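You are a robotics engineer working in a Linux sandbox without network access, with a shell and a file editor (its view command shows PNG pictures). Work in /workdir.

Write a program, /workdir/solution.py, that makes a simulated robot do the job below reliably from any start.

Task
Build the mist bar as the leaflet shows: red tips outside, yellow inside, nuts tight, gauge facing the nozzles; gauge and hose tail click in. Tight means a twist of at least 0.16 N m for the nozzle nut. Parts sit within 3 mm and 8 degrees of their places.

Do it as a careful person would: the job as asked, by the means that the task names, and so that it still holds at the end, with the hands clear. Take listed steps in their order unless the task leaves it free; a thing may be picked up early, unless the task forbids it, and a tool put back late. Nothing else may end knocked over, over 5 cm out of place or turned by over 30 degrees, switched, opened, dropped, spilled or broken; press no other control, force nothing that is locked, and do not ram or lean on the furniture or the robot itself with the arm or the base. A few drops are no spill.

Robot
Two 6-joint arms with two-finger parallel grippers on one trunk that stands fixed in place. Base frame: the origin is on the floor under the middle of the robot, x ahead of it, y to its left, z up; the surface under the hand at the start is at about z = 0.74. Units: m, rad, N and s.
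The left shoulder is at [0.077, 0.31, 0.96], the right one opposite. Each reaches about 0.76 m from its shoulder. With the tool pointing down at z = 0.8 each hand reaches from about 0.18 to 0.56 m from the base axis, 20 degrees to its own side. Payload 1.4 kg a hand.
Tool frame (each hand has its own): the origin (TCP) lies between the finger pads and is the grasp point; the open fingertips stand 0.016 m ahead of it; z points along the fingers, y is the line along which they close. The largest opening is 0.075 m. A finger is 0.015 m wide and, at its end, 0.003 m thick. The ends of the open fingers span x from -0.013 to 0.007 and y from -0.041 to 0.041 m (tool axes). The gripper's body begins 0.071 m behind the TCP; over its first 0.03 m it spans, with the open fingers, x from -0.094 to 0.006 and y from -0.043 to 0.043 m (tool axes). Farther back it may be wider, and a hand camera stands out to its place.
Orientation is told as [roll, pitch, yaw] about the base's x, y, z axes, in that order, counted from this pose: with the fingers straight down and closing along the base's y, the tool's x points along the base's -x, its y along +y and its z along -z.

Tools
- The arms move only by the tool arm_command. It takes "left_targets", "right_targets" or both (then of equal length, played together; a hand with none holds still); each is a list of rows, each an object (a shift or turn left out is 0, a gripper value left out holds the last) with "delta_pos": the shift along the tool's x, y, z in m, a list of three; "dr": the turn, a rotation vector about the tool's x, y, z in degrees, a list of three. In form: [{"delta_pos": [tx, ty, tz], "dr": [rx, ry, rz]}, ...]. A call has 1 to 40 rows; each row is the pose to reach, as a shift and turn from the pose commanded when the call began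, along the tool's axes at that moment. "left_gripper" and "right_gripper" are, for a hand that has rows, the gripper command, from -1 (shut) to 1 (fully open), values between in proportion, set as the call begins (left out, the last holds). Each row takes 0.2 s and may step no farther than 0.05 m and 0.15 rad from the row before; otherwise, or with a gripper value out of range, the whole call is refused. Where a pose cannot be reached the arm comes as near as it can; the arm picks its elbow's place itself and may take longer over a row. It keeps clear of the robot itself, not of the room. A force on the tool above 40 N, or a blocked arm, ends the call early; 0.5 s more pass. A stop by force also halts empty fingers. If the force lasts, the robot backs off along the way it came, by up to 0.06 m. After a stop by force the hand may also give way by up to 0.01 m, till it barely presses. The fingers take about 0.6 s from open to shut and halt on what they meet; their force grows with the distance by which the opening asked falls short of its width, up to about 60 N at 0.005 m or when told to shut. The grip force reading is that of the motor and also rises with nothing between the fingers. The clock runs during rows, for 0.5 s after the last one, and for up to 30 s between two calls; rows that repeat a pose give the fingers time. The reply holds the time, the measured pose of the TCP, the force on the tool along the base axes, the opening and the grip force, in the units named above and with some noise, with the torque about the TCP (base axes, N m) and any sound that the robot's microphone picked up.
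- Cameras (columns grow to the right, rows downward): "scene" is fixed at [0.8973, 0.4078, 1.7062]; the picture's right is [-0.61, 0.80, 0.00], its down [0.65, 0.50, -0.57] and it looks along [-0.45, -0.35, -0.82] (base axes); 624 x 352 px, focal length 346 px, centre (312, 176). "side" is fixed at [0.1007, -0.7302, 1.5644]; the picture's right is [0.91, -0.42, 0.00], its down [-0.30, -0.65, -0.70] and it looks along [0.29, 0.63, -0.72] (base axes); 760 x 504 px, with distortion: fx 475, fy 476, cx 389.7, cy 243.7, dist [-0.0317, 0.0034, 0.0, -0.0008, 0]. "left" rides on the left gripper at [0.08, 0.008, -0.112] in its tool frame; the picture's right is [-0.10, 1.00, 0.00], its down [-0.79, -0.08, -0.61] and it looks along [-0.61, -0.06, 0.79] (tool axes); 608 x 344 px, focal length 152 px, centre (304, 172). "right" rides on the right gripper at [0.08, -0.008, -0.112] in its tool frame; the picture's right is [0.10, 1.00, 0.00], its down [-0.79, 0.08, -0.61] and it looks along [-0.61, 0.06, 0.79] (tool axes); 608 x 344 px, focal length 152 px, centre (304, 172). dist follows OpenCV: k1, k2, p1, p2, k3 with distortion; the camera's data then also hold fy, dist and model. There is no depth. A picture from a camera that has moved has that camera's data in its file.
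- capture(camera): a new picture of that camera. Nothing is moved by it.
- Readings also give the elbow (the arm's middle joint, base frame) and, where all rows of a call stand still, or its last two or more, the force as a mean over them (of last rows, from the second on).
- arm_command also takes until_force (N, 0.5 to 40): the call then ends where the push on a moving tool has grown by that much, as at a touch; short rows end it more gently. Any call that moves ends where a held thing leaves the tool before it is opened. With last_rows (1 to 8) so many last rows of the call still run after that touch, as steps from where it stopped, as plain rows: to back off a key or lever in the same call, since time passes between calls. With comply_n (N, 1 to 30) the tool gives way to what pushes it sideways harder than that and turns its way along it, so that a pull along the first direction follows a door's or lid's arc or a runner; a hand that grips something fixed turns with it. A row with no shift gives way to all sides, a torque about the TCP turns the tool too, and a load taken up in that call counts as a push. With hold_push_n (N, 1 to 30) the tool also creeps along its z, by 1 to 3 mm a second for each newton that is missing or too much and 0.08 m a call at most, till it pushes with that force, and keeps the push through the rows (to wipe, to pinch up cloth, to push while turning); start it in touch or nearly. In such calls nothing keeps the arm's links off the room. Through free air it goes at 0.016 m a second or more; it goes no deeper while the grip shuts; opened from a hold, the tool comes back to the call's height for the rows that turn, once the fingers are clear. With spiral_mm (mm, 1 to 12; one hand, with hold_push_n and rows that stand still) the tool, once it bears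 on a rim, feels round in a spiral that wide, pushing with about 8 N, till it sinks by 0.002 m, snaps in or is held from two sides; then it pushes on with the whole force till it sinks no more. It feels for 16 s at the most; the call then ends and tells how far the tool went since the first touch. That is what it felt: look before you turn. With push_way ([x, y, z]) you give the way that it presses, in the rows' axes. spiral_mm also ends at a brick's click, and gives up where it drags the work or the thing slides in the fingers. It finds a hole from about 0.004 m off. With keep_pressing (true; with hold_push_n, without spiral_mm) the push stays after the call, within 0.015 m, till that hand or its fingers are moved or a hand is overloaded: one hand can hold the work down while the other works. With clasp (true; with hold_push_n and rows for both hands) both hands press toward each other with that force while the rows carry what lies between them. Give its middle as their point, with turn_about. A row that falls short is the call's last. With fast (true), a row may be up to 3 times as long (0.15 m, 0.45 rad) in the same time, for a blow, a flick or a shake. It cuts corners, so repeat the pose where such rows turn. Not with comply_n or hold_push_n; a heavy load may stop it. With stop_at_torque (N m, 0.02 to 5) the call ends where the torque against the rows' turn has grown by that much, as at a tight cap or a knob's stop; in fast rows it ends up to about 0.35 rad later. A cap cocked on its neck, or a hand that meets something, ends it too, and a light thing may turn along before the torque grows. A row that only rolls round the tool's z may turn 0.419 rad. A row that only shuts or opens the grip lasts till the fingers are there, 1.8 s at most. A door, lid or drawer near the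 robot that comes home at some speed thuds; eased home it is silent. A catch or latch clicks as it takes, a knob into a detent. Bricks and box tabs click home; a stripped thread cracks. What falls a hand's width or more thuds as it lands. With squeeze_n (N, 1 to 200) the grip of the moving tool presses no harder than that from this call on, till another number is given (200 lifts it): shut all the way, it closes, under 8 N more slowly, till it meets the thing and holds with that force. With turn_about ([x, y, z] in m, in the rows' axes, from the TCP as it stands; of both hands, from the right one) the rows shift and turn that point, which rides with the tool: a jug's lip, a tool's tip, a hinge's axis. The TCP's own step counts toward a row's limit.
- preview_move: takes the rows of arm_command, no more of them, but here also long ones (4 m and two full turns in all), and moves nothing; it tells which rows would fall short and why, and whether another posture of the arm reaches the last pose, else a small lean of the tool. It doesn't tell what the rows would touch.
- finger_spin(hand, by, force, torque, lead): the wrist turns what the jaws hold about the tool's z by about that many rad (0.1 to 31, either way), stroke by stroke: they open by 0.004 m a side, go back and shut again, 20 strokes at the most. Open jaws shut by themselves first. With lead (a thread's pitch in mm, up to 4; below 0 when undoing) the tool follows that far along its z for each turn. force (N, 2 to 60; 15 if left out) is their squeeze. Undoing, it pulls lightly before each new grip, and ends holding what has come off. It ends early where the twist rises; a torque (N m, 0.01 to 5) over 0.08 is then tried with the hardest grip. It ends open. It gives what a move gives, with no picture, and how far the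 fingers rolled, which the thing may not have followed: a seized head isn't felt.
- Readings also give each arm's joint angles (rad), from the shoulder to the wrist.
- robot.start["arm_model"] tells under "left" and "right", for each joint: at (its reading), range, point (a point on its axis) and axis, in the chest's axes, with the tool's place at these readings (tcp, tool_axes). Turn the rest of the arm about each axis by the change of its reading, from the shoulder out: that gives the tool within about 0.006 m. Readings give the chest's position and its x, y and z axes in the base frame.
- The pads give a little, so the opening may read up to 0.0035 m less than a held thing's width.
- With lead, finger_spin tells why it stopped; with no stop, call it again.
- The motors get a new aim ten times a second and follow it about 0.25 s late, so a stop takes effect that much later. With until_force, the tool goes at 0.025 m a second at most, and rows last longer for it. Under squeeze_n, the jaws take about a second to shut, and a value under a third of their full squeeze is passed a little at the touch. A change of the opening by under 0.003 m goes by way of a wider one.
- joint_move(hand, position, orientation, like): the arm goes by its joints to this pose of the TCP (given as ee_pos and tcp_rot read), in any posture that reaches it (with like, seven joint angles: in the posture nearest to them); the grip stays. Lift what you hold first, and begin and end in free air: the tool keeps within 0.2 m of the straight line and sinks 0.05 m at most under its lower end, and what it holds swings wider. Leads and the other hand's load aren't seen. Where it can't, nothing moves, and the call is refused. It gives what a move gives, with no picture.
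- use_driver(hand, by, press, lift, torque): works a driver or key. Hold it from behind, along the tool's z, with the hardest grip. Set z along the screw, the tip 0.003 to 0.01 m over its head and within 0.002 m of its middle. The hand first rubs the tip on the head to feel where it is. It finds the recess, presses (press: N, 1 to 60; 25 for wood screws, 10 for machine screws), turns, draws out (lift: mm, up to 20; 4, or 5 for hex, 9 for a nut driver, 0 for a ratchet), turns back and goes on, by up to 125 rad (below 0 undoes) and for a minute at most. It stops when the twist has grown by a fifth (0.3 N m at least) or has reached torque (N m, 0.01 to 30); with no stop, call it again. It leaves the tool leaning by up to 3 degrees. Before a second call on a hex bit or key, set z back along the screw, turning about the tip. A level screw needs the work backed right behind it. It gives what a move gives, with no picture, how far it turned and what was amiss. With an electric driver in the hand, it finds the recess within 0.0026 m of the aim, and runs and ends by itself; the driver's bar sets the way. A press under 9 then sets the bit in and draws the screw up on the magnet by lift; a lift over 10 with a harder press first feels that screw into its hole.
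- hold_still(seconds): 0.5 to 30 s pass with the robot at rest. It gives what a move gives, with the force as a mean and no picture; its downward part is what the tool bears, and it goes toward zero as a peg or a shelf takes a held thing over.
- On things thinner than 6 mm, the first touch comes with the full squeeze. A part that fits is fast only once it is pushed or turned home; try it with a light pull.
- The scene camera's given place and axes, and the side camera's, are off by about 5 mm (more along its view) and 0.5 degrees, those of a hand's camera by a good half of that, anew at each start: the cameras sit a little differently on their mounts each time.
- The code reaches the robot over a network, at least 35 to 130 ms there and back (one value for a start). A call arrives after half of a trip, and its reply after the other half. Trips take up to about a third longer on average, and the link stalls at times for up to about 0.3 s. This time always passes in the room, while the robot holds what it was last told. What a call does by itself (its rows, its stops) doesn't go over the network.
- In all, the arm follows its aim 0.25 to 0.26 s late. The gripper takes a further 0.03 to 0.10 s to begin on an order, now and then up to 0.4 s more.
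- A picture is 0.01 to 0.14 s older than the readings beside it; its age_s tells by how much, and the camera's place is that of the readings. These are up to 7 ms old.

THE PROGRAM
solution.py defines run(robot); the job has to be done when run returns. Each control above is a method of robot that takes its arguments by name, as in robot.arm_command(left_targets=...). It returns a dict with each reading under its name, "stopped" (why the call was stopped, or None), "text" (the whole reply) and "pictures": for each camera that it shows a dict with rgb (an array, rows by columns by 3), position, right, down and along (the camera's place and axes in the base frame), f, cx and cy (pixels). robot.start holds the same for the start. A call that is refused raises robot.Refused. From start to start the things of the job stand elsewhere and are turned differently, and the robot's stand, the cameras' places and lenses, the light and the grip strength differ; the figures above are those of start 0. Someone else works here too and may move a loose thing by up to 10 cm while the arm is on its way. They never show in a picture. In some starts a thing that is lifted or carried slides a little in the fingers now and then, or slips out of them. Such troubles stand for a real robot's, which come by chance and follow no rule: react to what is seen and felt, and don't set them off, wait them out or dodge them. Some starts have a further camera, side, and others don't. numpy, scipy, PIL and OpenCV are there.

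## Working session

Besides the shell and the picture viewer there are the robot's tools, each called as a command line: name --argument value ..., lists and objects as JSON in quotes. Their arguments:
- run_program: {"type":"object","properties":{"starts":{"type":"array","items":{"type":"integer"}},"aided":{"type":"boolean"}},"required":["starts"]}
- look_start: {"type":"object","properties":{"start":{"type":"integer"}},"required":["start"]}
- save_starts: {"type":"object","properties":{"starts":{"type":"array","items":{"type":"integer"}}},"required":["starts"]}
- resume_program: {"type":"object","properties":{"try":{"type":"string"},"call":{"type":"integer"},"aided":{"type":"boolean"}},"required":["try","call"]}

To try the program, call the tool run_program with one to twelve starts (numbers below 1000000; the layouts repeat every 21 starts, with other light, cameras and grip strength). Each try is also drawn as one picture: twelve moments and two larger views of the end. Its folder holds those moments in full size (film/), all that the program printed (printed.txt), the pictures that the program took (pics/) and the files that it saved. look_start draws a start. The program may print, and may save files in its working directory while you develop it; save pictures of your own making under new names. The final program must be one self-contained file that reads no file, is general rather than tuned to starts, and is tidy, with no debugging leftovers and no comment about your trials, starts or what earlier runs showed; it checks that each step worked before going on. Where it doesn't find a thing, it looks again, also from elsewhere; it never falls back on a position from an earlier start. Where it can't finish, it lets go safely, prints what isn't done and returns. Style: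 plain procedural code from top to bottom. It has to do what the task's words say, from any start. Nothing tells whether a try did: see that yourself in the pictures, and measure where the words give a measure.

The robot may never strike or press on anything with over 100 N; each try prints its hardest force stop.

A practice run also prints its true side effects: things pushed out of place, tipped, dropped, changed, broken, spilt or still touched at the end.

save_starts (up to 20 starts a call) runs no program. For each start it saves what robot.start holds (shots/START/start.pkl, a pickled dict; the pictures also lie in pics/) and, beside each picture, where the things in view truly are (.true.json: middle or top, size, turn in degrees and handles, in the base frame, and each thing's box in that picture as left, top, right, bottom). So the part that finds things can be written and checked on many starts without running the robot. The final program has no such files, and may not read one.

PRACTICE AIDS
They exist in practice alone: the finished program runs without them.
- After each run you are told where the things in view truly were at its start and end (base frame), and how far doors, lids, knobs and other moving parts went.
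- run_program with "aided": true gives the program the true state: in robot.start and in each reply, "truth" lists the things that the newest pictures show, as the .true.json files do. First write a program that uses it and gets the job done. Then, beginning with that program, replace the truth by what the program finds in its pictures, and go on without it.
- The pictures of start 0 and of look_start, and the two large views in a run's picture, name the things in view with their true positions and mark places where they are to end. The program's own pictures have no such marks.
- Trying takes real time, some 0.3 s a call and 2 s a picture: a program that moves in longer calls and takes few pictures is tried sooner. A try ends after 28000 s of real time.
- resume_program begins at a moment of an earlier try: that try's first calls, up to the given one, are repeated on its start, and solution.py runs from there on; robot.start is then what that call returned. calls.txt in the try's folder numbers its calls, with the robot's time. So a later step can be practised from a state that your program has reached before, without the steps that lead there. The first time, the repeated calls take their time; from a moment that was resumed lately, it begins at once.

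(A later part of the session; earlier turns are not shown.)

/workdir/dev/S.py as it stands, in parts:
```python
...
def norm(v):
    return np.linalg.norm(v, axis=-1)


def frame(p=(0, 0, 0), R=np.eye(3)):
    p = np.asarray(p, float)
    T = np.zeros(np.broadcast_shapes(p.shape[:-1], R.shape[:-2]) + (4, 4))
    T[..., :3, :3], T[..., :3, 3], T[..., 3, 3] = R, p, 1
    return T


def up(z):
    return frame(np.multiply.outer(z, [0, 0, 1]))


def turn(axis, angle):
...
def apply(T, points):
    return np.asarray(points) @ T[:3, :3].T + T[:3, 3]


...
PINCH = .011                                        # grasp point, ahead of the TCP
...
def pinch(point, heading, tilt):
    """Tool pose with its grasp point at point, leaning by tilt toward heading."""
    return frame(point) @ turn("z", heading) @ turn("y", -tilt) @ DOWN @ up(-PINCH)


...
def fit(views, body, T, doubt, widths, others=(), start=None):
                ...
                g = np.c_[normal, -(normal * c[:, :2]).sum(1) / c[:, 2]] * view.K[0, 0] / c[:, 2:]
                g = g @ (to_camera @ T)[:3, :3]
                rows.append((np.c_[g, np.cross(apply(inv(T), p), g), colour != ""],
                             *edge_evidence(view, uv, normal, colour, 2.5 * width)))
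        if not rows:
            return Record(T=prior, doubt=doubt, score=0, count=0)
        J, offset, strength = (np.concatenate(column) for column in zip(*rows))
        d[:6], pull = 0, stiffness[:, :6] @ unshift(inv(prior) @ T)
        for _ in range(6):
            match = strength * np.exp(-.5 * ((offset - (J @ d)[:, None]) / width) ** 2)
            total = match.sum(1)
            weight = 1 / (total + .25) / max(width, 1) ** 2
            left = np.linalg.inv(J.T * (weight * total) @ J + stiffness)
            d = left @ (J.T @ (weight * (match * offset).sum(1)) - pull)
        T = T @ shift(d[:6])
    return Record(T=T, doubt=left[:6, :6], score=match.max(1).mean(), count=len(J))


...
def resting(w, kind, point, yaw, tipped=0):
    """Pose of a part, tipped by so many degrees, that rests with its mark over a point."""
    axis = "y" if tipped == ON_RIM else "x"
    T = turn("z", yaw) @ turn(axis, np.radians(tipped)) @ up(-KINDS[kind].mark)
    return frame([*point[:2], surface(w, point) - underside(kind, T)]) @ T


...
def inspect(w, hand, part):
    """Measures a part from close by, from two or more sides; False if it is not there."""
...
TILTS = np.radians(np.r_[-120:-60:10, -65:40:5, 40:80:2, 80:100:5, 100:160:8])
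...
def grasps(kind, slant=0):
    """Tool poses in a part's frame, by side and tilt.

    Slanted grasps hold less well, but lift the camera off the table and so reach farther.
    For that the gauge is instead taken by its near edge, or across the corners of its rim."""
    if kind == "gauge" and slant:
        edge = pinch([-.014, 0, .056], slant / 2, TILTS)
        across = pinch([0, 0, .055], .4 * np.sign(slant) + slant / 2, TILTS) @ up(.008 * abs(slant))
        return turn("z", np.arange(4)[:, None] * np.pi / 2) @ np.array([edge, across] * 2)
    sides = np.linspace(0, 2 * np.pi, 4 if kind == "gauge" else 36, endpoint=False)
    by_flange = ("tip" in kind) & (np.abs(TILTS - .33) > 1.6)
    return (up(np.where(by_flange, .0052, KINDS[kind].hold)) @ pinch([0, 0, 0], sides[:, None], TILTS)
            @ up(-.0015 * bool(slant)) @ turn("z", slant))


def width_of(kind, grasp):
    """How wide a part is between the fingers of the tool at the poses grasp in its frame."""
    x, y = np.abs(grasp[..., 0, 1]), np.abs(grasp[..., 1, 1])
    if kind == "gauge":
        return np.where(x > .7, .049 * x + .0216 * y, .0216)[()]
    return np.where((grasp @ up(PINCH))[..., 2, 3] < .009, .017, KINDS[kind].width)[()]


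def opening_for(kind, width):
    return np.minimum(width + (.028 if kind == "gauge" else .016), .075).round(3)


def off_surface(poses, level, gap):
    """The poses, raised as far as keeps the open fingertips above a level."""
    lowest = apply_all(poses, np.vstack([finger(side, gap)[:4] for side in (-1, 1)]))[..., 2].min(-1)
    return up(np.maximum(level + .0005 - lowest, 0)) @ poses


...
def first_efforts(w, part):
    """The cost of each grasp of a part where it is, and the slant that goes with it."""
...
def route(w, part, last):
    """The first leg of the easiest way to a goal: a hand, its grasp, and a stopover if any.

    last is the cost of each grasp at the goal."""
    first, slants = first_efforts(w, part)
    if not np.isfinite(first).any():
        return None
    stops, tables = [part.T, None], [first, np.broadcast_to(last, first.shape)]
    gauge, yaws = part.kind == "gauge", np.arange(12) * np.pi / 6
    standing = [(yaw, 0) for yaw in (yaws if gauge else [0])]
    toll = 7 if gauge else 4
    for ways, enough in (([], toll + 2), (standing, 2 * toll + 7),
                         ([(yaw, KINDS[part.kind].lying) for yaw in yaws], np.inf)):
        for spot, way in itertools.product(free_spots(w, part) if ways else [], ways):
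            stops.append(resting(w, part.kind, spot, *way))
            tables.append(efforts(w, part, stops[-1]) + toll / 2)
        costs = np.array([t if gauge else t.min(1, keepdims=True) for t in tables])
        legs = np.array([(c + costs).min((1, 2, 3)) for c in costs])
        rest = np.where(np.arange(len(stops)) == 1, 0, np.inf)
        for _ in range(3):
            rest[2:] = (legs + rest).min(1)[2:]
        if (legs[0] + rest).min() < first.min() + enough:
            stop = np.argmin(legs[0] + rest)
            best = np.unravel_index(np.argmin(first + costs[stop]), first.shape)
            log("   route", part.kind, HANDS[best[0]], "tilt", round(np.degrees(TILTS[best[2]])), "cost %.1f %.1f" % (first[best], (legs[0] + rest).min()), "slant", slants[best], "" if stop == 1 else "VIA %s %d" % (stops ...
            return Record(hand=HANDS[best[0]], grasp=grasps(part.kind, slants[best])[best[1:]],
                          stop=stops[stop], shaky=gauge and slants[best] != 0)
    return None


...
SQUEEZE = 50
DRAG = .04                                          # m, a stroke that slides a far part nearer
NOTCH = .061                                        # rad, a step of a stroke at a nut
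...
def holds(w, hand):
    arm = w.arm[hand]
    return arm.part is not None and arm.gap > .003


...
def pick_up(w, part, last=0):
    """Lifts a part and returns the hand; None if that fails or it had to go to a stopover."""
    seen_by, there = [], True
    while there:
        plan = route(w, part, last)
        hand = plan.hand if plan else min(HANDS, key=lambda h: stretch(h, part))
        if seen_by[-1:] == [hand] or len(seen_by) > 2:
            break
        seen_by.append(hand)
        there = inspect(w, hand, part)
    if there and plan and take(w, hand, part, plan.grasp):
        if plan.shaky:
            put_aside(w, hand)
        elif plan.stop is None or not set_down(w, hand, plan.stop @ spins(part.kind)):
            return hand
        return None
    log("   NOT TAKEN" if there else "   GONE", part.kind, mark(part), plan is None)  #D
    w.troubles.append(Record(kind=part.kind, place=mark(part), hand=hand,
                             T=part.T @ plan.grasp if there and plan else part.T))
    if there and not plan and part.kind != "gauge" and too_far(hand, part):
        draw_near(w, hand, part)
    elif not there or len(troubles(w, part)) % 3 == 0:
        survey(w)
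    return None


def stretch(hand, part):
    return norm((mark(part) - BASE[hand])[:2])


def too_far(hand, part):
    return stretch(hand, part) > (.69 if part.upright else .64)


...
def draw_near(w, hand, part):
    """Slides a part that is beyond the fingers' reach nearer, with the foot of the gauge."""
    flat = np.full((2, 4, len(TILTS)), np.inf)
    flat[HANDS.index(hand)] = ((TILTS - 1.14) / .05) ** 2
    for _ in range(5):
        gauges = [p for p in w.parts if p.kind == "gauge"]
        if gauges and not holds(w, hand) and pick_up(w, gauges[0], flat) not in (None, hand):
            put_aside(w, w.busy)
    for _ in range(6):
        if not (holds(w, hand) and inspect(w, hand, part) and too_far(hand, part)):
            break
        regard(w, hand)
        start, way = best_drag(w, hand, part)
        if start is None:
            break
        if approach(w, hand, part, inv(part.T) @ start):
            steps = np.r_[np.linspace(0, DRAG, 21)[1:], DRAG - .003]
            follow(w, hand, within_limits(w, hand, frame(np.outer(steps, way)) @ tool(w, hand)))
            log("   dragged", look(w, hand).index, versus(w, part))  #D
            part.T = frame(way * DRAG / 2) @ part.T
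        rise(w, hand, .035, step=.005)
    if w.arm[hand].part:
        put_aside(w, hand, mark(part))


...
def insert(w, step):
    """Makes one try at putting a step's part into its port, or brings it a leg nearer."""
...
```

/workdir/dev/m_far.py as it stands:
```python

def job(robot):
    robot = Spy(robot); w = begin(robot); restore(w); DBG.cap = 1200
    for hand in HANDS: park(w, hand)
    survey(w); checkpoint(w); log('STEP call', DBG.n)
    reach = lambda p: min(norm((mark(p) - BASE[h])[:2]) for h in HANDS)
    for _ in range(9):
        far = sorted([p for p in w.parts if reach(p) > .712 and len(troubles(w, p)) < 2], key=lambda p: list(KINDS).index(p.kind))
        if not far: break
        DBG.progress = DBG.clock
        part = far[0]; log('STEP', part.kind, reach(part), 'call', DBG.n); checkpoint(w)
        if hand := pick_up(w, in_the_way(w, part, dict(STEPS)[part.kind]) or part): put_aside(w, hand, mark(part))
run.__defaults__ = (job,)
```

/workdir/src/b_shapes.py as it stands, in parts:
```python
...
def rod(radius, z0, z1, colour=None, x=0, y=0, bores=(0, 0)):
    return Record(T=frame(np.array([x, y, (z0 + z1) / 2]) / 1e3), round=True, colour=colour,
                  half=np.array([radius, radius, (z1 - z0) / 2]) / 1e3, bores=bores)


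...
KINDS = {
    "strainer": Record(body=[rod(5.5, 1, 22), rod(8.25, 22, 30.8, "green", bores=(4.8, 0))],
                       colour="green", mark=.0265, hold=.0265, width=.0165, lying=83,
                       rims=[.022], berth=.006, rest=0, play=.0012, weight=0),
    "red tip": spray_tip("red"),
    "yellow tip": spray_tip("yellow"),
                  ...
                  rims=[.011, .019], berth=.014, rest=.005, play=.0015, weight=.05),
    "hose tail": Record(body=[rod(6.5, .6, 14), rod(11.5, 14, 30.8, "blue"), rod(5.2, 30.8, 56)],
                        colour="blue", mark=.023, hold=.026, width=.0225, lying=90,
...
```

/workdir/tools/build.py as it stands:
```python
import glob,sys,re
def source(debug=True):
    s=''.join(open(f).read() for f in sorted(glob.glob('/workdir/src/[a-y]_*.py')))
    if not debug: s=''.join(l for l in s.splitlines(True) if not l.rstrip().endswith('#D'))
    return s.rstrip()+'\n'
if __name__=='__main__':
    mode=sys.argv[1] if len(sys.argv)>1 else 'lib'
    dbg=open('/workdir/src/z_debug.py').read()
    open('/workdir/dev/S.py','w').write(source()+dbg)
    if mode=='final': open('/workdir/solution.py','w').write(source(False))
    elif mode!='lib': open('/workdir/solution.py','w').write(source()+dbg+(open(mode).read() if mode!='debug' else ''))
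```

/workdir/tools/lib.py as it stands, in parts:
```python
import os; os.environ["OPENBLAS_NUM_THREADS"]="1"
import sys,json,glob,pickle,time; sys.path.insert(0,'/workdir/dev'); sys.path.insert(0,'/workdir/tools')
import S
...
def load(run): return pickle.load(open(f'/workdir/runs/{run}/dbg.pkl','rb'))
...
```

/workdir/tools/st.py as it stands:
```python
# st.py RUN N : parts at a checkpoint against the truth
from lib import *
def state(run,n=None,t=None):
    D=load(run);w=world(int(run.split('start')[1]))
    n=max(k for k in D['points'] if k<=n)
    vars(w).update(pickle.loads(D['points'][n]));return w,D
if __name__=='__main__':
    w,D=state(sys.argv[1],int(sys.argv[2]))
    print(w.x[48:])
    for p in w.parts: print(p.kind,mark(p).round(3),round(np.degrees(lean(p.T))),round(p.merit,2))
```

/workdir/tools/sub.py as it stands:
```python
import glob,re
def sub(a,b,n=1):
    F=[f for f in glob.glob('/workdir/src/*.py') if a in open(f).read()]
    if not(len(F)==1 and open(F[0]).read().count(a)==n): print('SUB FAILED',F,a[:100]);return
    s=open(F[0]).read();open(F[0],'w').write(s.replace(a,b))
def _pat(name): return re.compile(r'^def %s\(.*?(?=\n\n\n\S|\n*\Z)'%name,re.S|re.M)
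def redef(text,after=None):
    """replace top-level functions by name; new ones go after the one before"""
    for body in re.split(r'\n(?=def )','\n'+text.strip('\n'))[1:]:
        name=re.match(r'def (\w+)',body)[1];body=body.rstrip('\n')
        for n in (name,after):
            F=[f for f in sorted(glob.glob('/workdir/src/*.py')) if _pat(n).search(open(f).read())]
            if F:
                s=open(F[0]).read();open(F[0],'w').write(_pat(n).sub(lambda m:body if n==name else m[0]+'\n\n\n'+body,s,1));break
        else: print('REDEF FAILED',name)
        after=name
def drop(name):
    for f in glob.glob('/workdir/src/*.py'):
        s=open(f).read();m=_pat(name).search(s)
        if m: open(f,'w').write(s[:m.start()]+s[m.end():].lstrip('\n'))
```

```bash
cd /workdir; cat > /tmp/e.py <<'EOF'
import sys; sys.path.insert(0,'/workdir/tools')
from sub import *
sub('''[rod(6.5, .6, 14), rod(11.5, 14, 30.8, "blue"), rod(5.2, 30.8, 56)]''','''[rod(6.8, .7, 14), rod(12, 14, 30.7, "blue"), rod(5.4, 30.7, 56)]''')
sub('''        edge = pinch([-.014, 0, .056], slant / 2, TILTS)
        across = pinch([0, 0, .055], .4 * np.sign(slant) + slant / 2, TILTS) @ up(.008 * abs(slant))
        return turn("z", np.arange(4)[:, None] * np.pi / 2) @ np.array([edge, across] * 2)
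''','''        edge = pinch([-.014, 0, .002], slant / 2, TILTS)
        across = turn("x", 1.5 * slant) @ pinch([0, 0, 0], .4 * np.sign(slant) + slant / 4, TILTS)
        return up(.054) @ turn("z", np.arange(4)[:, None] * np.pi / 2) @ np.array([edge, across] * 2)
''')
redef('''
def width_of(kind, grasp):
    """How wide a part is between the fingers of the tool at the poses grasp in its frame."""
    if kind == "gauge":
        flat = np.abs(grasp[..., 1, 1])
        return .0216 * flat + .049 * (flat < .7) * norm(grasp[..., ::2, 1])
    return np.where((grasp @ up(PINCH))[..., 2, 3] < .009, .017, KINDS[kind].width)[()]

def in_fingers(kind, grasp):
    """Where a part comes to sit when the fingers shut on it: centred, and square to them."""
    askew, hold, turned = np.angle(complex(*grasp[1, :2]) ** 4) / 4, KINDS[kind].hold, np.eye(3)
    if kind != "gauge" or abs(askew) < .3:
        grasp = grasp @ turn("z", askew * (kind == "gauge"))
        square = grasp[:3, :2] @ grasp[1, :2]
        turned = Rotation.align_vectors([[0, 1, 0]], [square / norm(square)])[0].as_matrix()
    return frame(apply(grasp, [0, 0, hold]) * [1, 0, 1], turned @ grasp[:3, :3]) @ up(-hold)
''')
EOF
python /tmp/e.py; python tools/build.py; cat > tools/cover.py <<'EOF'
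from st import *
w,D=state('028_start39',346);w.parts=[];w.furniture=[];w.boards=[];w.x[48:50]=.5,-.3;w.troubles=[];w.busy='left'
for kind in ('strainer','red tip','hose tail','gauge'):
  print(kind,np.arange(0,360,30))
  for r in (.2,.3,.5,.56,.6,.64,.68,.7):
    print(r,' '.join('%4.1f'%first_efforts(w,Record(kind=kind,T=resting(w,kind,[.06+r*np.cos(.2),.3+r*np.sin(.2)],.2+np.radians(a+90),KINDS[kind].lying)))[0][0].min() for a in range(0,360,30)))
for run in ['026_start8','026_start29','026_start50']:
  D=load(run);w,D=state(run,sorted(D['points'])[0]);g=[p for p in w.parts if p.kind=='gauge'][0]
  for r in (.74,.745,.75,.755):
    g.T=frame([.06+r*np.cos(-.17),.3+r*np.sin(-.17),.751])@turn('z',np.radians(120));print(r,end='');route(w,g,0) or print()
EOF
cd tools; python cover.py
```

```text
strainer [  0  30  60  90 120 150 180 210 240 270 300 330]
0.2  0.7  0.7  0.7  1.0  0.8  0.8  0.8  0.8  0.8  1.0  0.7  0.7
0.3  0.5  0.6  0.7  1.0  0.7  0.6  0.6  0.6  0.8  0.9  0.7  0.6
0.5  0.8  0.9  1.0  1.1  0.9  1.0  1.0  1.0  1.0  1.0  0.9  0.9
0.56  1.6  1.7  2.3  3.7  2.4  1.7  1.6  1.7  2.3  3.7  2.5  1.7
0.6  2.1  2.3  3.1  6.5  3.0  2.3  2.0  2.3  2.7  6.5  3.4  2.3
0.64  2.5  2.9  5.4 10.2  6.1  2.7  2.5  2.7  7.1 10.2  5.2  2.8
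0.68  2.9  4.8  8.7 14.4 10.4  4.8  2.8  4.9 10.7 14.2  8.4  4.7
0.7  5.9  7.7 12.7  inf 13.4  6.1  5.3  6.9 13.6  inf 11.5  7.5
red tip [  0  30  60  90 120 150 180 210 240 270 300 330]
0.2  2.5  2.4  1.5  1.0  0.8  0.9  0.8  0.8  0.8  1.1  2.2  2.5
0.3  1.1  1.1  1.3  1.0  0.8  0.6  0.6  0.7  0.8  1.0  1.3  1.1
0.5  1.1  1.1  1.3  1.1  1.0  1.1  1.1  1.1  1.0  1.2  1.3  1.1
0.56  1.6  1.7  2.3  3.8  3.8  1.8  1.7  1.8  3.8  3.8  2.5  1.7
0.6  2.1  2.5  3.9  6.6  4.4  3.5  3.4  3.6  4.5  6.6  3.6  2.4
0.64  2.6  2.7  7.4 10.2  5.9  3.7  3.6  3.8  6.1 10.2  6.4  2.7
0.68  3.0  5.4 11.7 14.3  9.8  5.2  3.9  5.6 10.0 14.4 11.5  5.3
0.7  5.3  6.7 14.0 18.5 11.2  6.7  4.6  6.9 11.6 18.9 13.7  6.0
hose tail [  0  30  60  90 120 150 180 210 240 270 300 330]
0.2  0.2  0.2  0.3  0.5  0.3  0.2  0.2  0.2  0.3  0.5  0.3  0.2
0.3  0.1  0.2  0.3  0.5  0.3  0.1  0.1  0.2  0.3  0.5  0.3  0.1
0.5  0.2  0.3  0.5  0.6  0.4  0.3  0.2  0.3  0.5  0.6  0.4  0.3
0.56  0.4  0.5  0.9  1.8  0.8  0.4  0.3  0.4  0.9  1.8  0.8  0.4
0.6  0.5  0.6  1.6  5.6  1.4  0.6  0.5  0.6  1.5  5.6  1.4  0.6
0.64  0.6  0.9  4.7 10.8  4.2  0.7  0.6  0.7  4.5  9.5  4.3  0.9
0.68  0.9  3.9  9.3 14.5  8.2  1.8  0.9  2.0  9.3 14.4  9.2  3.7
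0.7  4.2  6.7 12.4  inf 11.1  4.8  1.4  5.2 11.1  inf 11.6  6.4
gauge [  0  30  60  90 120 150 180 210 240 270 300 330]
0.2  0.2  0.2  0.3  0.7  0.4  0.5  0.4  0.5  0.5  0.5  0.3  0.2
0.3  0.2  0.2  0.3  0.5  0.4  0.2  0.2  0.2  0.4  0.5  0.3  0.2
0.5  0.5  0.5  0.7  0.7  0.5  0.3  0.3  0.3  0.5  0.6  0.6  0.5
0.56  0.7  0.8  1.2  inf  0.9  0.5  0.4  0.5  1.0  inf  1.2  0.8
0.6  0.9  1.0  inf  inf  1.5  0.7  0.6  0.7  1.5  inf  2.8  1.0
0.64  1.3  1.7  inf  inf  inf  0.9  0.7  0.9  inf  inf  inf  1.7
0.68  inf  inf  inf  inf  inf  1.1  0.9  1.2  inf  inf  inf  inf
0.7  inf  inf  inf  inf  inf  1.6  1.0  1.7  inf  inf  inf  inf
0.74   0    route gauge left tilt 64 cost 5.2 5.2 slant -0.12 
0.745   0    route gauge left tilt 60 cost 7.1 7.1 slant -0.22 
0.75   0    route gauge left tilt 62 cost 9.3 9.3 slant -0.22 
0.755
0.74   0    route gauge left tilt 64 cost 5.4 5.4 slant -0.12 
0.745   0    route gauge left tilt 60 cost 7.3 7.3 slant -0.22 
0.75   0    route gauge left tilt 62 cost 9.6 9.6 slant -0.22 
0.755
0.74   0    route gauge left tilt 64 cost 5.5 5.5 slant -0.12 
0.745   0    route gauge left tilt 60 cost 7.4 7.4 slant -0.22 
0.75
0.755
```

```bash
cd /workdir; cat > /tmp/e.py <<'EOF'
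import sys; sys.path.insert(0,'/workdir/tools')
from sub import *
drop('too_far')
sub('''part.kind != "gauge" and too_far(hand, part):''','''part.kind != "gauge" and stretch(hand, part) > FAR:''')
sub('''    for _ in range(6):
        if not (holds(w, hand) and inspect(w, hand, part) and too_far(hand, part)):
            break
''','''    for _ in range(8):
        if not (holds(w, hand) and inspect(w, hand, part)
                and stretch(hand, part) > FAR and first_efforts(w, part)[0].min() > 4):
            break
''')
sub("DRAG = .04 ","FAR = .58                                           # m from a shoulder, where grasps grow scarce\nDRAG = .04 ")
sub('''"slant", slants[best], ""''','''"slant", slants[best], "side", best[1], ""''')
EOF
python /tmp/e.py; python tools/build.py dev/m_far.py
```

```text
(no output)
```

run_program --starts '[8,29,50,71,33]' --aided true

```text
start 8: the program ran to its end; ended at 601 s after 222 calls; force stops 0; side effects: none; picture: runs/029_start8/film.png
truly, at the start (base frame, m): mist bar manifold middle [0.495, 0.048, 0.775], turned -138.0 degrees; nozzle strainer middle [0.788, 0.465, 0.755], turned -109.0 degrees; red spray tip middle [0.773, 0.237, 0.757], turned 114.0 degrees; nozzle strainer middle [0.511, 0.227, 0.755], turned -99.0 degrees; yellow spray tip middle [0.748, 0.132, 0.757], turned -118.0 degrees; nozzle strainer middle [0.761, 0.402, 0.763], turned 78.0 degrees; yellow spray tip middle [0.581, 0.183, 0.749], turned 71.0 degrees; nozzle strainer middle [0.546, -0.068, 0.755], turned 106.0 degrees; red spray tip middle [0.723, 0.372, 0.757], turned -50.0 degrees; nozzle nut middle [0.503, -0.112, 0.751], turned 170.0 degrees; nozzle nut middle [0.229, -0.16, 0.759], turned 54.0 degrees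; nozzle nut middle [0.348, 0.138, 0.751], turned 22.0 degrees; nozzle nut middle [0.364, -0.087, 0.759], turned 47.0 degrees; pressure gauge middle [0.795, 0.178, 0.787], turned 120.0 degrees; hose tail middle [0.451, 0.168, 0.768], turned -90.0 degrees; white fittings board middle [0.286, -0.165, 0.749], turned -133.0 degrees
truly, at the end (base frame, m): mist bar manifold middle [0.495, 0.048, 0.775], turned -138.0 degrees; nozzle strainer middle [0.747, 0.478, 0.747], turned -108.0 degrees; red spray tip middle [0.42, 0.104, 0.749], turned 68.0 degrees; nozzle strainer middle [0.511, 0.227, 0.755], turned -99.0 degrees; yellow spray tip middle [0.748, 0.132, 0.757], turned -118.0 degrees; nozzle strainer middle [0.761, 0.402, 0.763], turned 78.0 degrees; yellow spray tip middle [0.581, 0.183, 0.749], turned 71.0 degrees; nozzle strainer middle [0.546, -0.068, 0.755], turned 106.0 degrees; red spray tip middle [0.723, 0.372, 0.757], turned -50.0 degrees; nozzle nut middle [0.503, -0.112, 0.751], turned 170.0 degrees; nozzle nut middle [0.229, -0.161, 0.759], turned 54.0 degrees; nozzle nut middle [0.348, 0.138, 0.751], turned 22.0 degrees; nozzle nut middle [0.364, -0.087, 0.759], turned 47.0 degrees; pressure gauge middle [0.277, -0.055, 0.787], turned 89.0 degrees; hose tail middle [0.451, 0.168, 0.768], turned -90.0 degrees; white fittings board middle [0.286, -0.165, 0.749], turned -133.0 degrees
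fitted 0
sim 601 s, real 579 s, cpu 161 s, 83 views, 261 MB

start 29: the program ran to its end; ended at 658 s after 260 calls; force stops 0; side effects: none; picture: runs/029_start29/film.png
truly, at the start (base frame, m): mist bar manifold middle [0.495, 0.048, 0.775], turned -138.0 degrees; nozzle strainer middle [0.787, 0.466, 0.755], turned -109.0 degrees; red spray tip middle [0.773, 0.237, 0.757], turned 114.0 degrees; nozzle strainer middle [0.511, 0.227, 0.755], turned -99.0 degrees; yellow spray tip middle [0.748, 0.132, 0.757], turned -118.0 degrees; nozzle strainer middle [0.761, 0.403, 0.763], turned 78.0 degrees; yellow spray tip middle [0.581, 0.183, 0.749], turned 71.0 degrees; nozzle strainer middle [0.546, -0.068, 0.755], turned 106.0 degrees; red spray tip middle [0.723, 0.372, 0.757], turned -50.0 degrees; nozzle nut middle [0.503, -0.112, 0.751], turned 170.0 degrees; nozzle nut middle [0.229, -0.16, 0.759], turned 54.0 degrees; nozzle nut middle [0.348, 0.138, 0.751], turned 22.0 degrees; nozzle nut middle [0.364, -0.087, 0.759], turned 47.0 degrees; pressure gauge middle [0.795, 0.178, 0.787], turned 120.0 degrees; hose tail middle [0.451, 0.168, 0.768], turned -90.0 degrees; white fittings board middle [0.286, -0.165, 0.749], turned -133.0 degrees
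truly, at the end (base frame, m): mist bar manifold middle [0.495, 0.048, 0.775], turned -138.0 degrees; nozzle strainer middle [0.735, 0.49, 0.747], turned -123.0 degrees; red spray tip middle [0.228, -0.092, 0.757], turned 17.0 degrees; nozzle strainer middle [0.511, 0.227, 0.755], turned -99.0 degrees; yellow spray tip middle [0.747, 0.132, 0.757], turned -118.0 degrees; nozzle strainer middle [0.761, 0.403, 0.763], turned 78.0 degrees; yellow spray tip middle [0.581, 0.183, 0.749], turned 71.0 degrees; nozzle strainer middle [0.546, -0.068, 0.755], turned 106.0 degrees; red spray tip middle [0.723, 0.372, 0.757], turned -50.0 degrees; nozzle nut middle [0.503, -0.112, 0.751], turned 170.0 degrees; nozzle nut middle [0.229, -0.16, 0.759], turned 54.0 degrees; nozzle nut middle [0.348, 0.138, 0.751], turned 22.0 degrees; nozzle nut middle [0.364, -0.087, 0.759], turned 47.0 degrees; pressure gauge middle [0.28, -0.039, 0.787], turned 91.0 degrees; hose tail middle [0.451, 0.168, 0.768], turned -90.0 degrees; white fittings board middle [0.286, -0.165, 0.749], turned -133.0 degrees
fitted 0
sim 658 s, real 590 s, cpu 160 s, 92 views, 260 MB

start 50: the program ran to its end; ended at 543 s after 235 calls; force stops 0; side effects: none; picture: runs/029_start50/film.png
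truly, at the start (base frame, m): mist bar manifold middle [0.495, 0.048, 0.775], turned -138.0 degrees; nozzle strainer middle [0.788, 0.465, 0.755], turned -109.0 degrees; red spray tip middle [0.773, 0.237, 0.757], turned 114.0 degrees; nozzle strainer middle [0.511, 0.227, 0.755], turned -99.0 degrees; yellow spray tip middle [0.748, 0.132, 0.757], turned -118.0 degrees; nozzle strainer middle [0.761, 0.402, 0.763], turned 78.0 degrees; yellow spray tip middle [0.581, 0.183, 0.749], turned 71.0 degrees; nozzle strainer middle [0.546, -0.068, 0.755], turned 106.0 degrees; red spray tip middle [0.723, 0.372, 0.757], turned -50.0 degrees; nozzle nut middle [0.503, -0.112, 0.751], turned 170.0 degrees; nozzle nut middle [0.229, -0.16, 0.759], turned 54.0 degrees; nozzle nut middle [0.348, 0.138, 0.751], turned 22.0 degrees; nozzle nut middle [0.364, -0.087, 0.759], turned 47.0 degrees; pressure gauge middle [0.795, 0.178, 0.787], turned 120.0 degrees; hose tail middle [0.451, 0.168, 0.768], turned -90.0 degrees; white fittings board middle [0.286, -0.165, 0.749], turned -133.0 degrees
truly, at the end (base frame, m): mist bar manifold middle [0.495, 0.048, 0.775], turned -138.0 degrees; nozzle strainer middle [0.664, 0.463, 0.747], turned -76.0 degrees; red spray tip middle [0.773, 0.237, 0.757], turned 114.0 degrees; nozzle strainer middle [0.511, 0.227, 0.755], turned -99.0 degrees; yellow spray tip middle [0.748, 0.132, 0.757], turned -118.0 degrees; nozzle strainer middle [0.761, 0.402, 0.763], turned 78.0 degrees; yellow spray tip middle [0.581, 0.183, 0.749], turned 71.0 degrees; nozzle strainer middle [0.546, -0.068, 0.755], turned 106.0 degrees; red spray tip middle [0.723, 0.372, 0.757], turned -50.0 degrees; nozzle nut middle [0.503, -0.112, 0.751], turned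 170.0 degrees; nozzle nut middle [0.229, -0.16, 0.759], turned 54.0 degrees; nozzle nut middle [0.348, 0.138, 0.751], turned 22.0 degrees; nozzle nut middle [0.364, -0.087, 0.759], turned 47.0 degrees; pressure gauge middle [0.683, 0.178, 0.787], turned 91.0 degrees; hose tail middle [0.451, 0.168, 0.768], turned -90.0 degrees; white parts board middle [0.708, 0.274, 0.75], turned -136.0 degrees
fitted 0
sim 543 s, real 526 s, cpu 123 s, 84 views, 260 MB

start 71: the program ran to its end; ended at 682 s after 254 calls; force stops 0; side effects: none; picture: runs/029_start71/film.png
truly, at the start (base frame, m): mist bar manifold middle [0.495, 0.048, 0.775], turned -138.0 degrees; nozzle strainer middle [0.788, 0.465, 0.755], turned -109.0 degrees; red spray tip middle [0.773, 0.237, 0.757], turned 114.0 degrees; nozzle strainer middle [0.511, 0.227, 0.755], turned -99.0 degrees; yellow spray tip middle [0.748, 0.132, 0.757], turned -118.0 degrees; nozzle strainer middle [0.761, 0.402, 0.763], turned 78.0 degrees; yellow spray tip middle [0.581, 0.183, 0.749], turned 71.0 degrees; nozzle strainer middle [0.546, -0.068, 0.755], turned 106.0 degrees; red spray tip middle [0.723, 0.372, 0.757], turned -50.0 degrees; nozzle nut middle [0.503, -0.112, 0.751], turned 170.0 degrees; nozzle nut middle [0.229, -0.16, 0.759], turned 54.0 degrees; nozzle nut middle [0.348, 0.138, 0.751], turned 22.0 degrees; nozzle nut middle [0.364, -0.087, 0.759], turned 47.0 degrees; pressure gauge middle [0.795, 0.178, 0.787], turned 120.0 degrees; hose tail middle [0.451, 0.168, 0.768], turned -90.0 degrees; white fittings board middle [0.286, -0.165, 0.749], turned -133.0 degrees
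truly, at the end (base frame, m): mist bar manifold middle [0.495, 0.048, 0.775], turned -138.0 degrees; nozzle strainer middle [0.746, 0.475, 0.747], turned -112.0 degrees; red spray tip middle [0.738, 0.245, 0.757], turned 105.0 degrees; nozzle strainer middle [0.511, 0.227, 0.755], turned -99.0 degrees; yellow spray tip middle [0.748, 0.132, 0.757], turned -118.0 degrees; nozzle strainer middle [0.761, 0.402, 0.763], turned 78.0 degrees; yellow spray tip middle [0.581, 0.183, 0.749], turned 71.0 degrees; nozzle strainer middle [0.546, -0.068, 0.755], turned 106.0 degrees; red spray tip middle [0.723, 0.372, 0.757], turned -50.0 degrees; nozzle nut middle [0.503, -0.112, 0.751], turned 170.0 degrees; nozzle nut middle [0.229, -0.161, 0.759], turned 54.0 degrees; nozzle nut middle [0.348, 0.138, 0.751], turned 22.0 degrees; nozzle nut middle [0.364, -0.087, 0.759], turned 47.0 degrees; pressure gauge middle [0.279, -0.046, 0.787], turned 91.0 degrees; hose tail middle [0.451, 0.168, 0.768], turned -90.0 degrees; white fittings board middle [0.286, -0.165, 0.749], turned -133.0 degrees
fitted 0
sim 682 s, real 651 s, cpu 178 s, 96 views, 260 MB

start 33: the program ran to its end; ended at 311 s after 112 calls; force stops 0; side effects: none; picture: runs/029_start33/film.png
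truly, at the start (base frame, m): mist bar manifold middle [0.589, -0.008, 0.775], turned 6.0 degrees; nozzle strainer middle [0.495, 0.358, 0.763], turned -31.0 degrees; red spray tip middle [0.485, 0.433, 0.749], turned -70.0 degrees; nozzle strainer middle [0.705, 0.185, 0.755], turned -66.0 degrees; yellow spray tip middle [0.394, 0.107, 0.749], turned -76.0 degrees; nozzle strainer middle [0.601, 0.112, 0.763], turned -47.0 degrees; yellow spray tip middle [0.537, 0.34, 0.757], turned 92.0 degrees; nozzle strainer middle [0.587, 0.294, 0.763], turned -157.0 degrees; red spray tip middle [0.491, -0.144, 0.749], turned 49.0 degrees; nozzle nut middle [0.428, -0.029, 0.751], turned 176.0 degrees; nozzle nut middle [0.562, -0.304, 0.759], turned 127.0 degrees; nozzle nut middle [0.403, -0.324, 0.751], turned -83.0 degrees; nozzle nut middle [0.518, -0.551, 0.751], turned -178.0 degrees; pressure gauge middle [0.789, 0.249, 0.779], turned -25.0 degrees; hose tail middle [0.423, -0.142, 0.768], turned 37.0 degrees; white parts board middle [0.557, 0.235, 0.75], turned -90.0 degrees
truly, at the end (base frame, m): mist bar manifold middle [0.589, -0.008, 0.775], turned 6.0 degrees; nozzle strainer middle [0.495, 0.358, 0.763], turned -31.0 degrees; red spray tip middle [0.485, 0.433, 0.749], turned -70.0 degrees; nozzle strainer middle [0.705, 0.185, 0.755], turned -66.0 degrees; yellow spray tip middle [0.394, 0.107, 0.749], turned -76.0 degrees; nozzle strainer middle [0.601, 0.112, 0.763], turned -47.0 degrees; yellow spray tip middle [0.537, 0.34, 0.757], turned 92.0 degrees; nozzle strainer middle [0.587, 0.294, 0.763], turned -157.0 degrees; red spray tip middle [0.491, -0.144, 0.749], turned 49.0 degrees; nozzle nut middle [0.428, -0.029, 0.751], turned 176.0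 degrees; nozzle nut middle [0.562, -0.304, 0.759], turned 127.0 degrees; nozzle nut middle [0.403, -0.324, 0.751], turned -83.0 degrees; nozzle nut middle [0.518, -0.551, 0.751], turned -178.0 degrees; pressure gauge middle [0.47, 0.083, 0.78], turned -45.0 degrees; hose tail middle [0.423, -0.142, 0.768], turned 37.0 degrees; white parts board middle [0.557, 0.235, 0.75], turned -90.0 degrees
fitted 0
sim 310 s, real 310 s, cpu 92 s, 40 views, 260 MB
```

```bash
cd /workdir; for s in 8 71; do echo == $s; W=130 tools/g 029_start$s 240 520 "STEP|route|gap|NOT|GONE|LOST|BLOCK|drag|!|REFUSED|TIGHT|set down|locate str|SLID" | head -36; done
```

```text
== 8
 274 locate strainer 1.62 0.74 0.90 0 err [3.5 -0.6 4.5] tilt 0 yaw -109.0
 274 NOT TAKEN strainer [0.7887 0.4656 0.7705] True
 274 route gauge left tilt 64 cost 6.3 6.5 slant -0.12 side 3 
 283 route gauge left tilt 60 cost 7.2 10.6 slant -0.22 side 3 
 299 gap 0.0527 0.0535 [-0.5 -0.4 55.2]
 322 set down err [-1.5 4. 0.5] tilt 0 yaw 45.0
 322 route gauge left tilt 64 cost 1.3 1.6 slant 0.0 side 2 
 331 route gauge left tilt 64 cost 1.4 1.6 slant 0.0 side 2 
 348 gap 0.0218 0.0216 [0.6 -0.2 55.7]
 366 locate strainer 1.60 0.74 0.88 0 err [5.6 -0.5 4.4] tilt 0 yaw -109.0
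 366 drag 0 5.6 [-0.15 1.26 0.4 0.22]
 366 drag -0.35 4.2 [-0.15 1.26 0.4 0.09]
 385 dragged 50 err [41.9 -10.5 13.2] tilt 83 yaw -107.0
 397 locate strainer 0.08 0.09 0.00 0 err [30.7 -8.6 10.] tilt 83 yaw -108.0
 401 locate strainer 0.02 0.11 0.00 2 err [25.4 -8.3 15.9] tilt 83 yaw -108.0
 422 set down err [-5.4 12.2 0.5] tilt 0 yaw 89.0
 422 STEP strainer 0.7285458371179085 call 147
 422 route strainer left tilt 62 cost 6.8 6.8 slant 0.12 side 1 
 438 locate strainer 0.11 0.13 0.00 2 err [32.4 -6.3 12.1] tilt 83 yaw -108.0
 442 locate strainer 0.09 0.11 0.00 2 err [29.8 -5.8 12.4] tilt 83 yaw -108.0
 442 GONE strainer [0.7685 0.4698 0.7712] False
 517 STEP red tip 0.7144808570194597 call 190
 517 route red tip left tilt 56 cost 10.1 10.1 slant -0.35 side 0 
== 71
 277 locate strainer 1.54 0.76 0.80 0 err [3.5 -0.2 4.3] tilt 0 yaw -109.0
 277 NOT TAKEN strainer [0.7889 0.4643 0.7703] True
 277 route gauge left tilt 64 cost 6.9 7.1 slant -0.12 side 3 
 287 route gauge left tilt 54 cost 10.8 18.1 slant -0.35 side 3 VIA [0.676 0.174 0.748] 0
 315 gap 0.0519 0.0534 [-0.2 0.4 53.9]
 338 set down err [-1.4 4.5 0.5] tilt 0 yaw 45.0
 338 route gauge left tilt 64 cost 1.4 1.6 slant 0.0 side 2 
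 347 route gauge left tilt 64 cost 1.5 1.7 slant 0.0 side 2 
 367 gap 0.022 0.0216 [-0.2 0.6 57.]
 385 locate strainer 1.66 0.80 0.89 0 err [3.8 -1.5 5.] tilt 0 yaw -109.0
 385 drag 0 6.1 [-0.15 1.26 0.4 0.22]
 385 drag -0.35 4.8 [-0.15 1.26 0.4 0.09]
 401 dragged 52 err [42.7 -7.8 12.9] tilt 83 yaw -110.0
 413 locate strainer 0.07 0.09 0.00 0 err [28.5 -9.2 12.] tilt 83 yaw -112.0
 418 locate strainer 0.02 0.13 0.00 31 err [22. -6.1 13.] tilt 83 yaw -112.0
 440 set down err [-2.9 5. 0.5] tilt 0 yaw 91.0
 440 STEP strainer 0.7283146701550827 call 154
 440 route strainer left tilt 62 cost 6.9 6.9 slant 0.22 side 1 
 456 locate strainer -0.01 0.14 0.00 21 err [31.4 -9.8 15.9] tilt 83 yaw -112.0
 459 locate strainer -0.01 0.10 0.00 1 err [21. -6.6 17.] tilt 83 yaw -112.0
 459 GONE strainer [0.7687 0.4679 0.7709] False
```

```bash
cd /workdir; cat > /tmp/e.py <<'EOF'
import sys; sys.path.insert(0,'/workdir/tools')
from sub import *
sub("frame(way * DRAG / 2) @ part.T","frame(way * DRAG * .9) @ part.T")
EOF
python /tmp/e.py; python tools/build.py debug; rm -rf runs/0[01]*_start*/pics runs/02[0-3]_start*/pics
```

```text
(no output)
```

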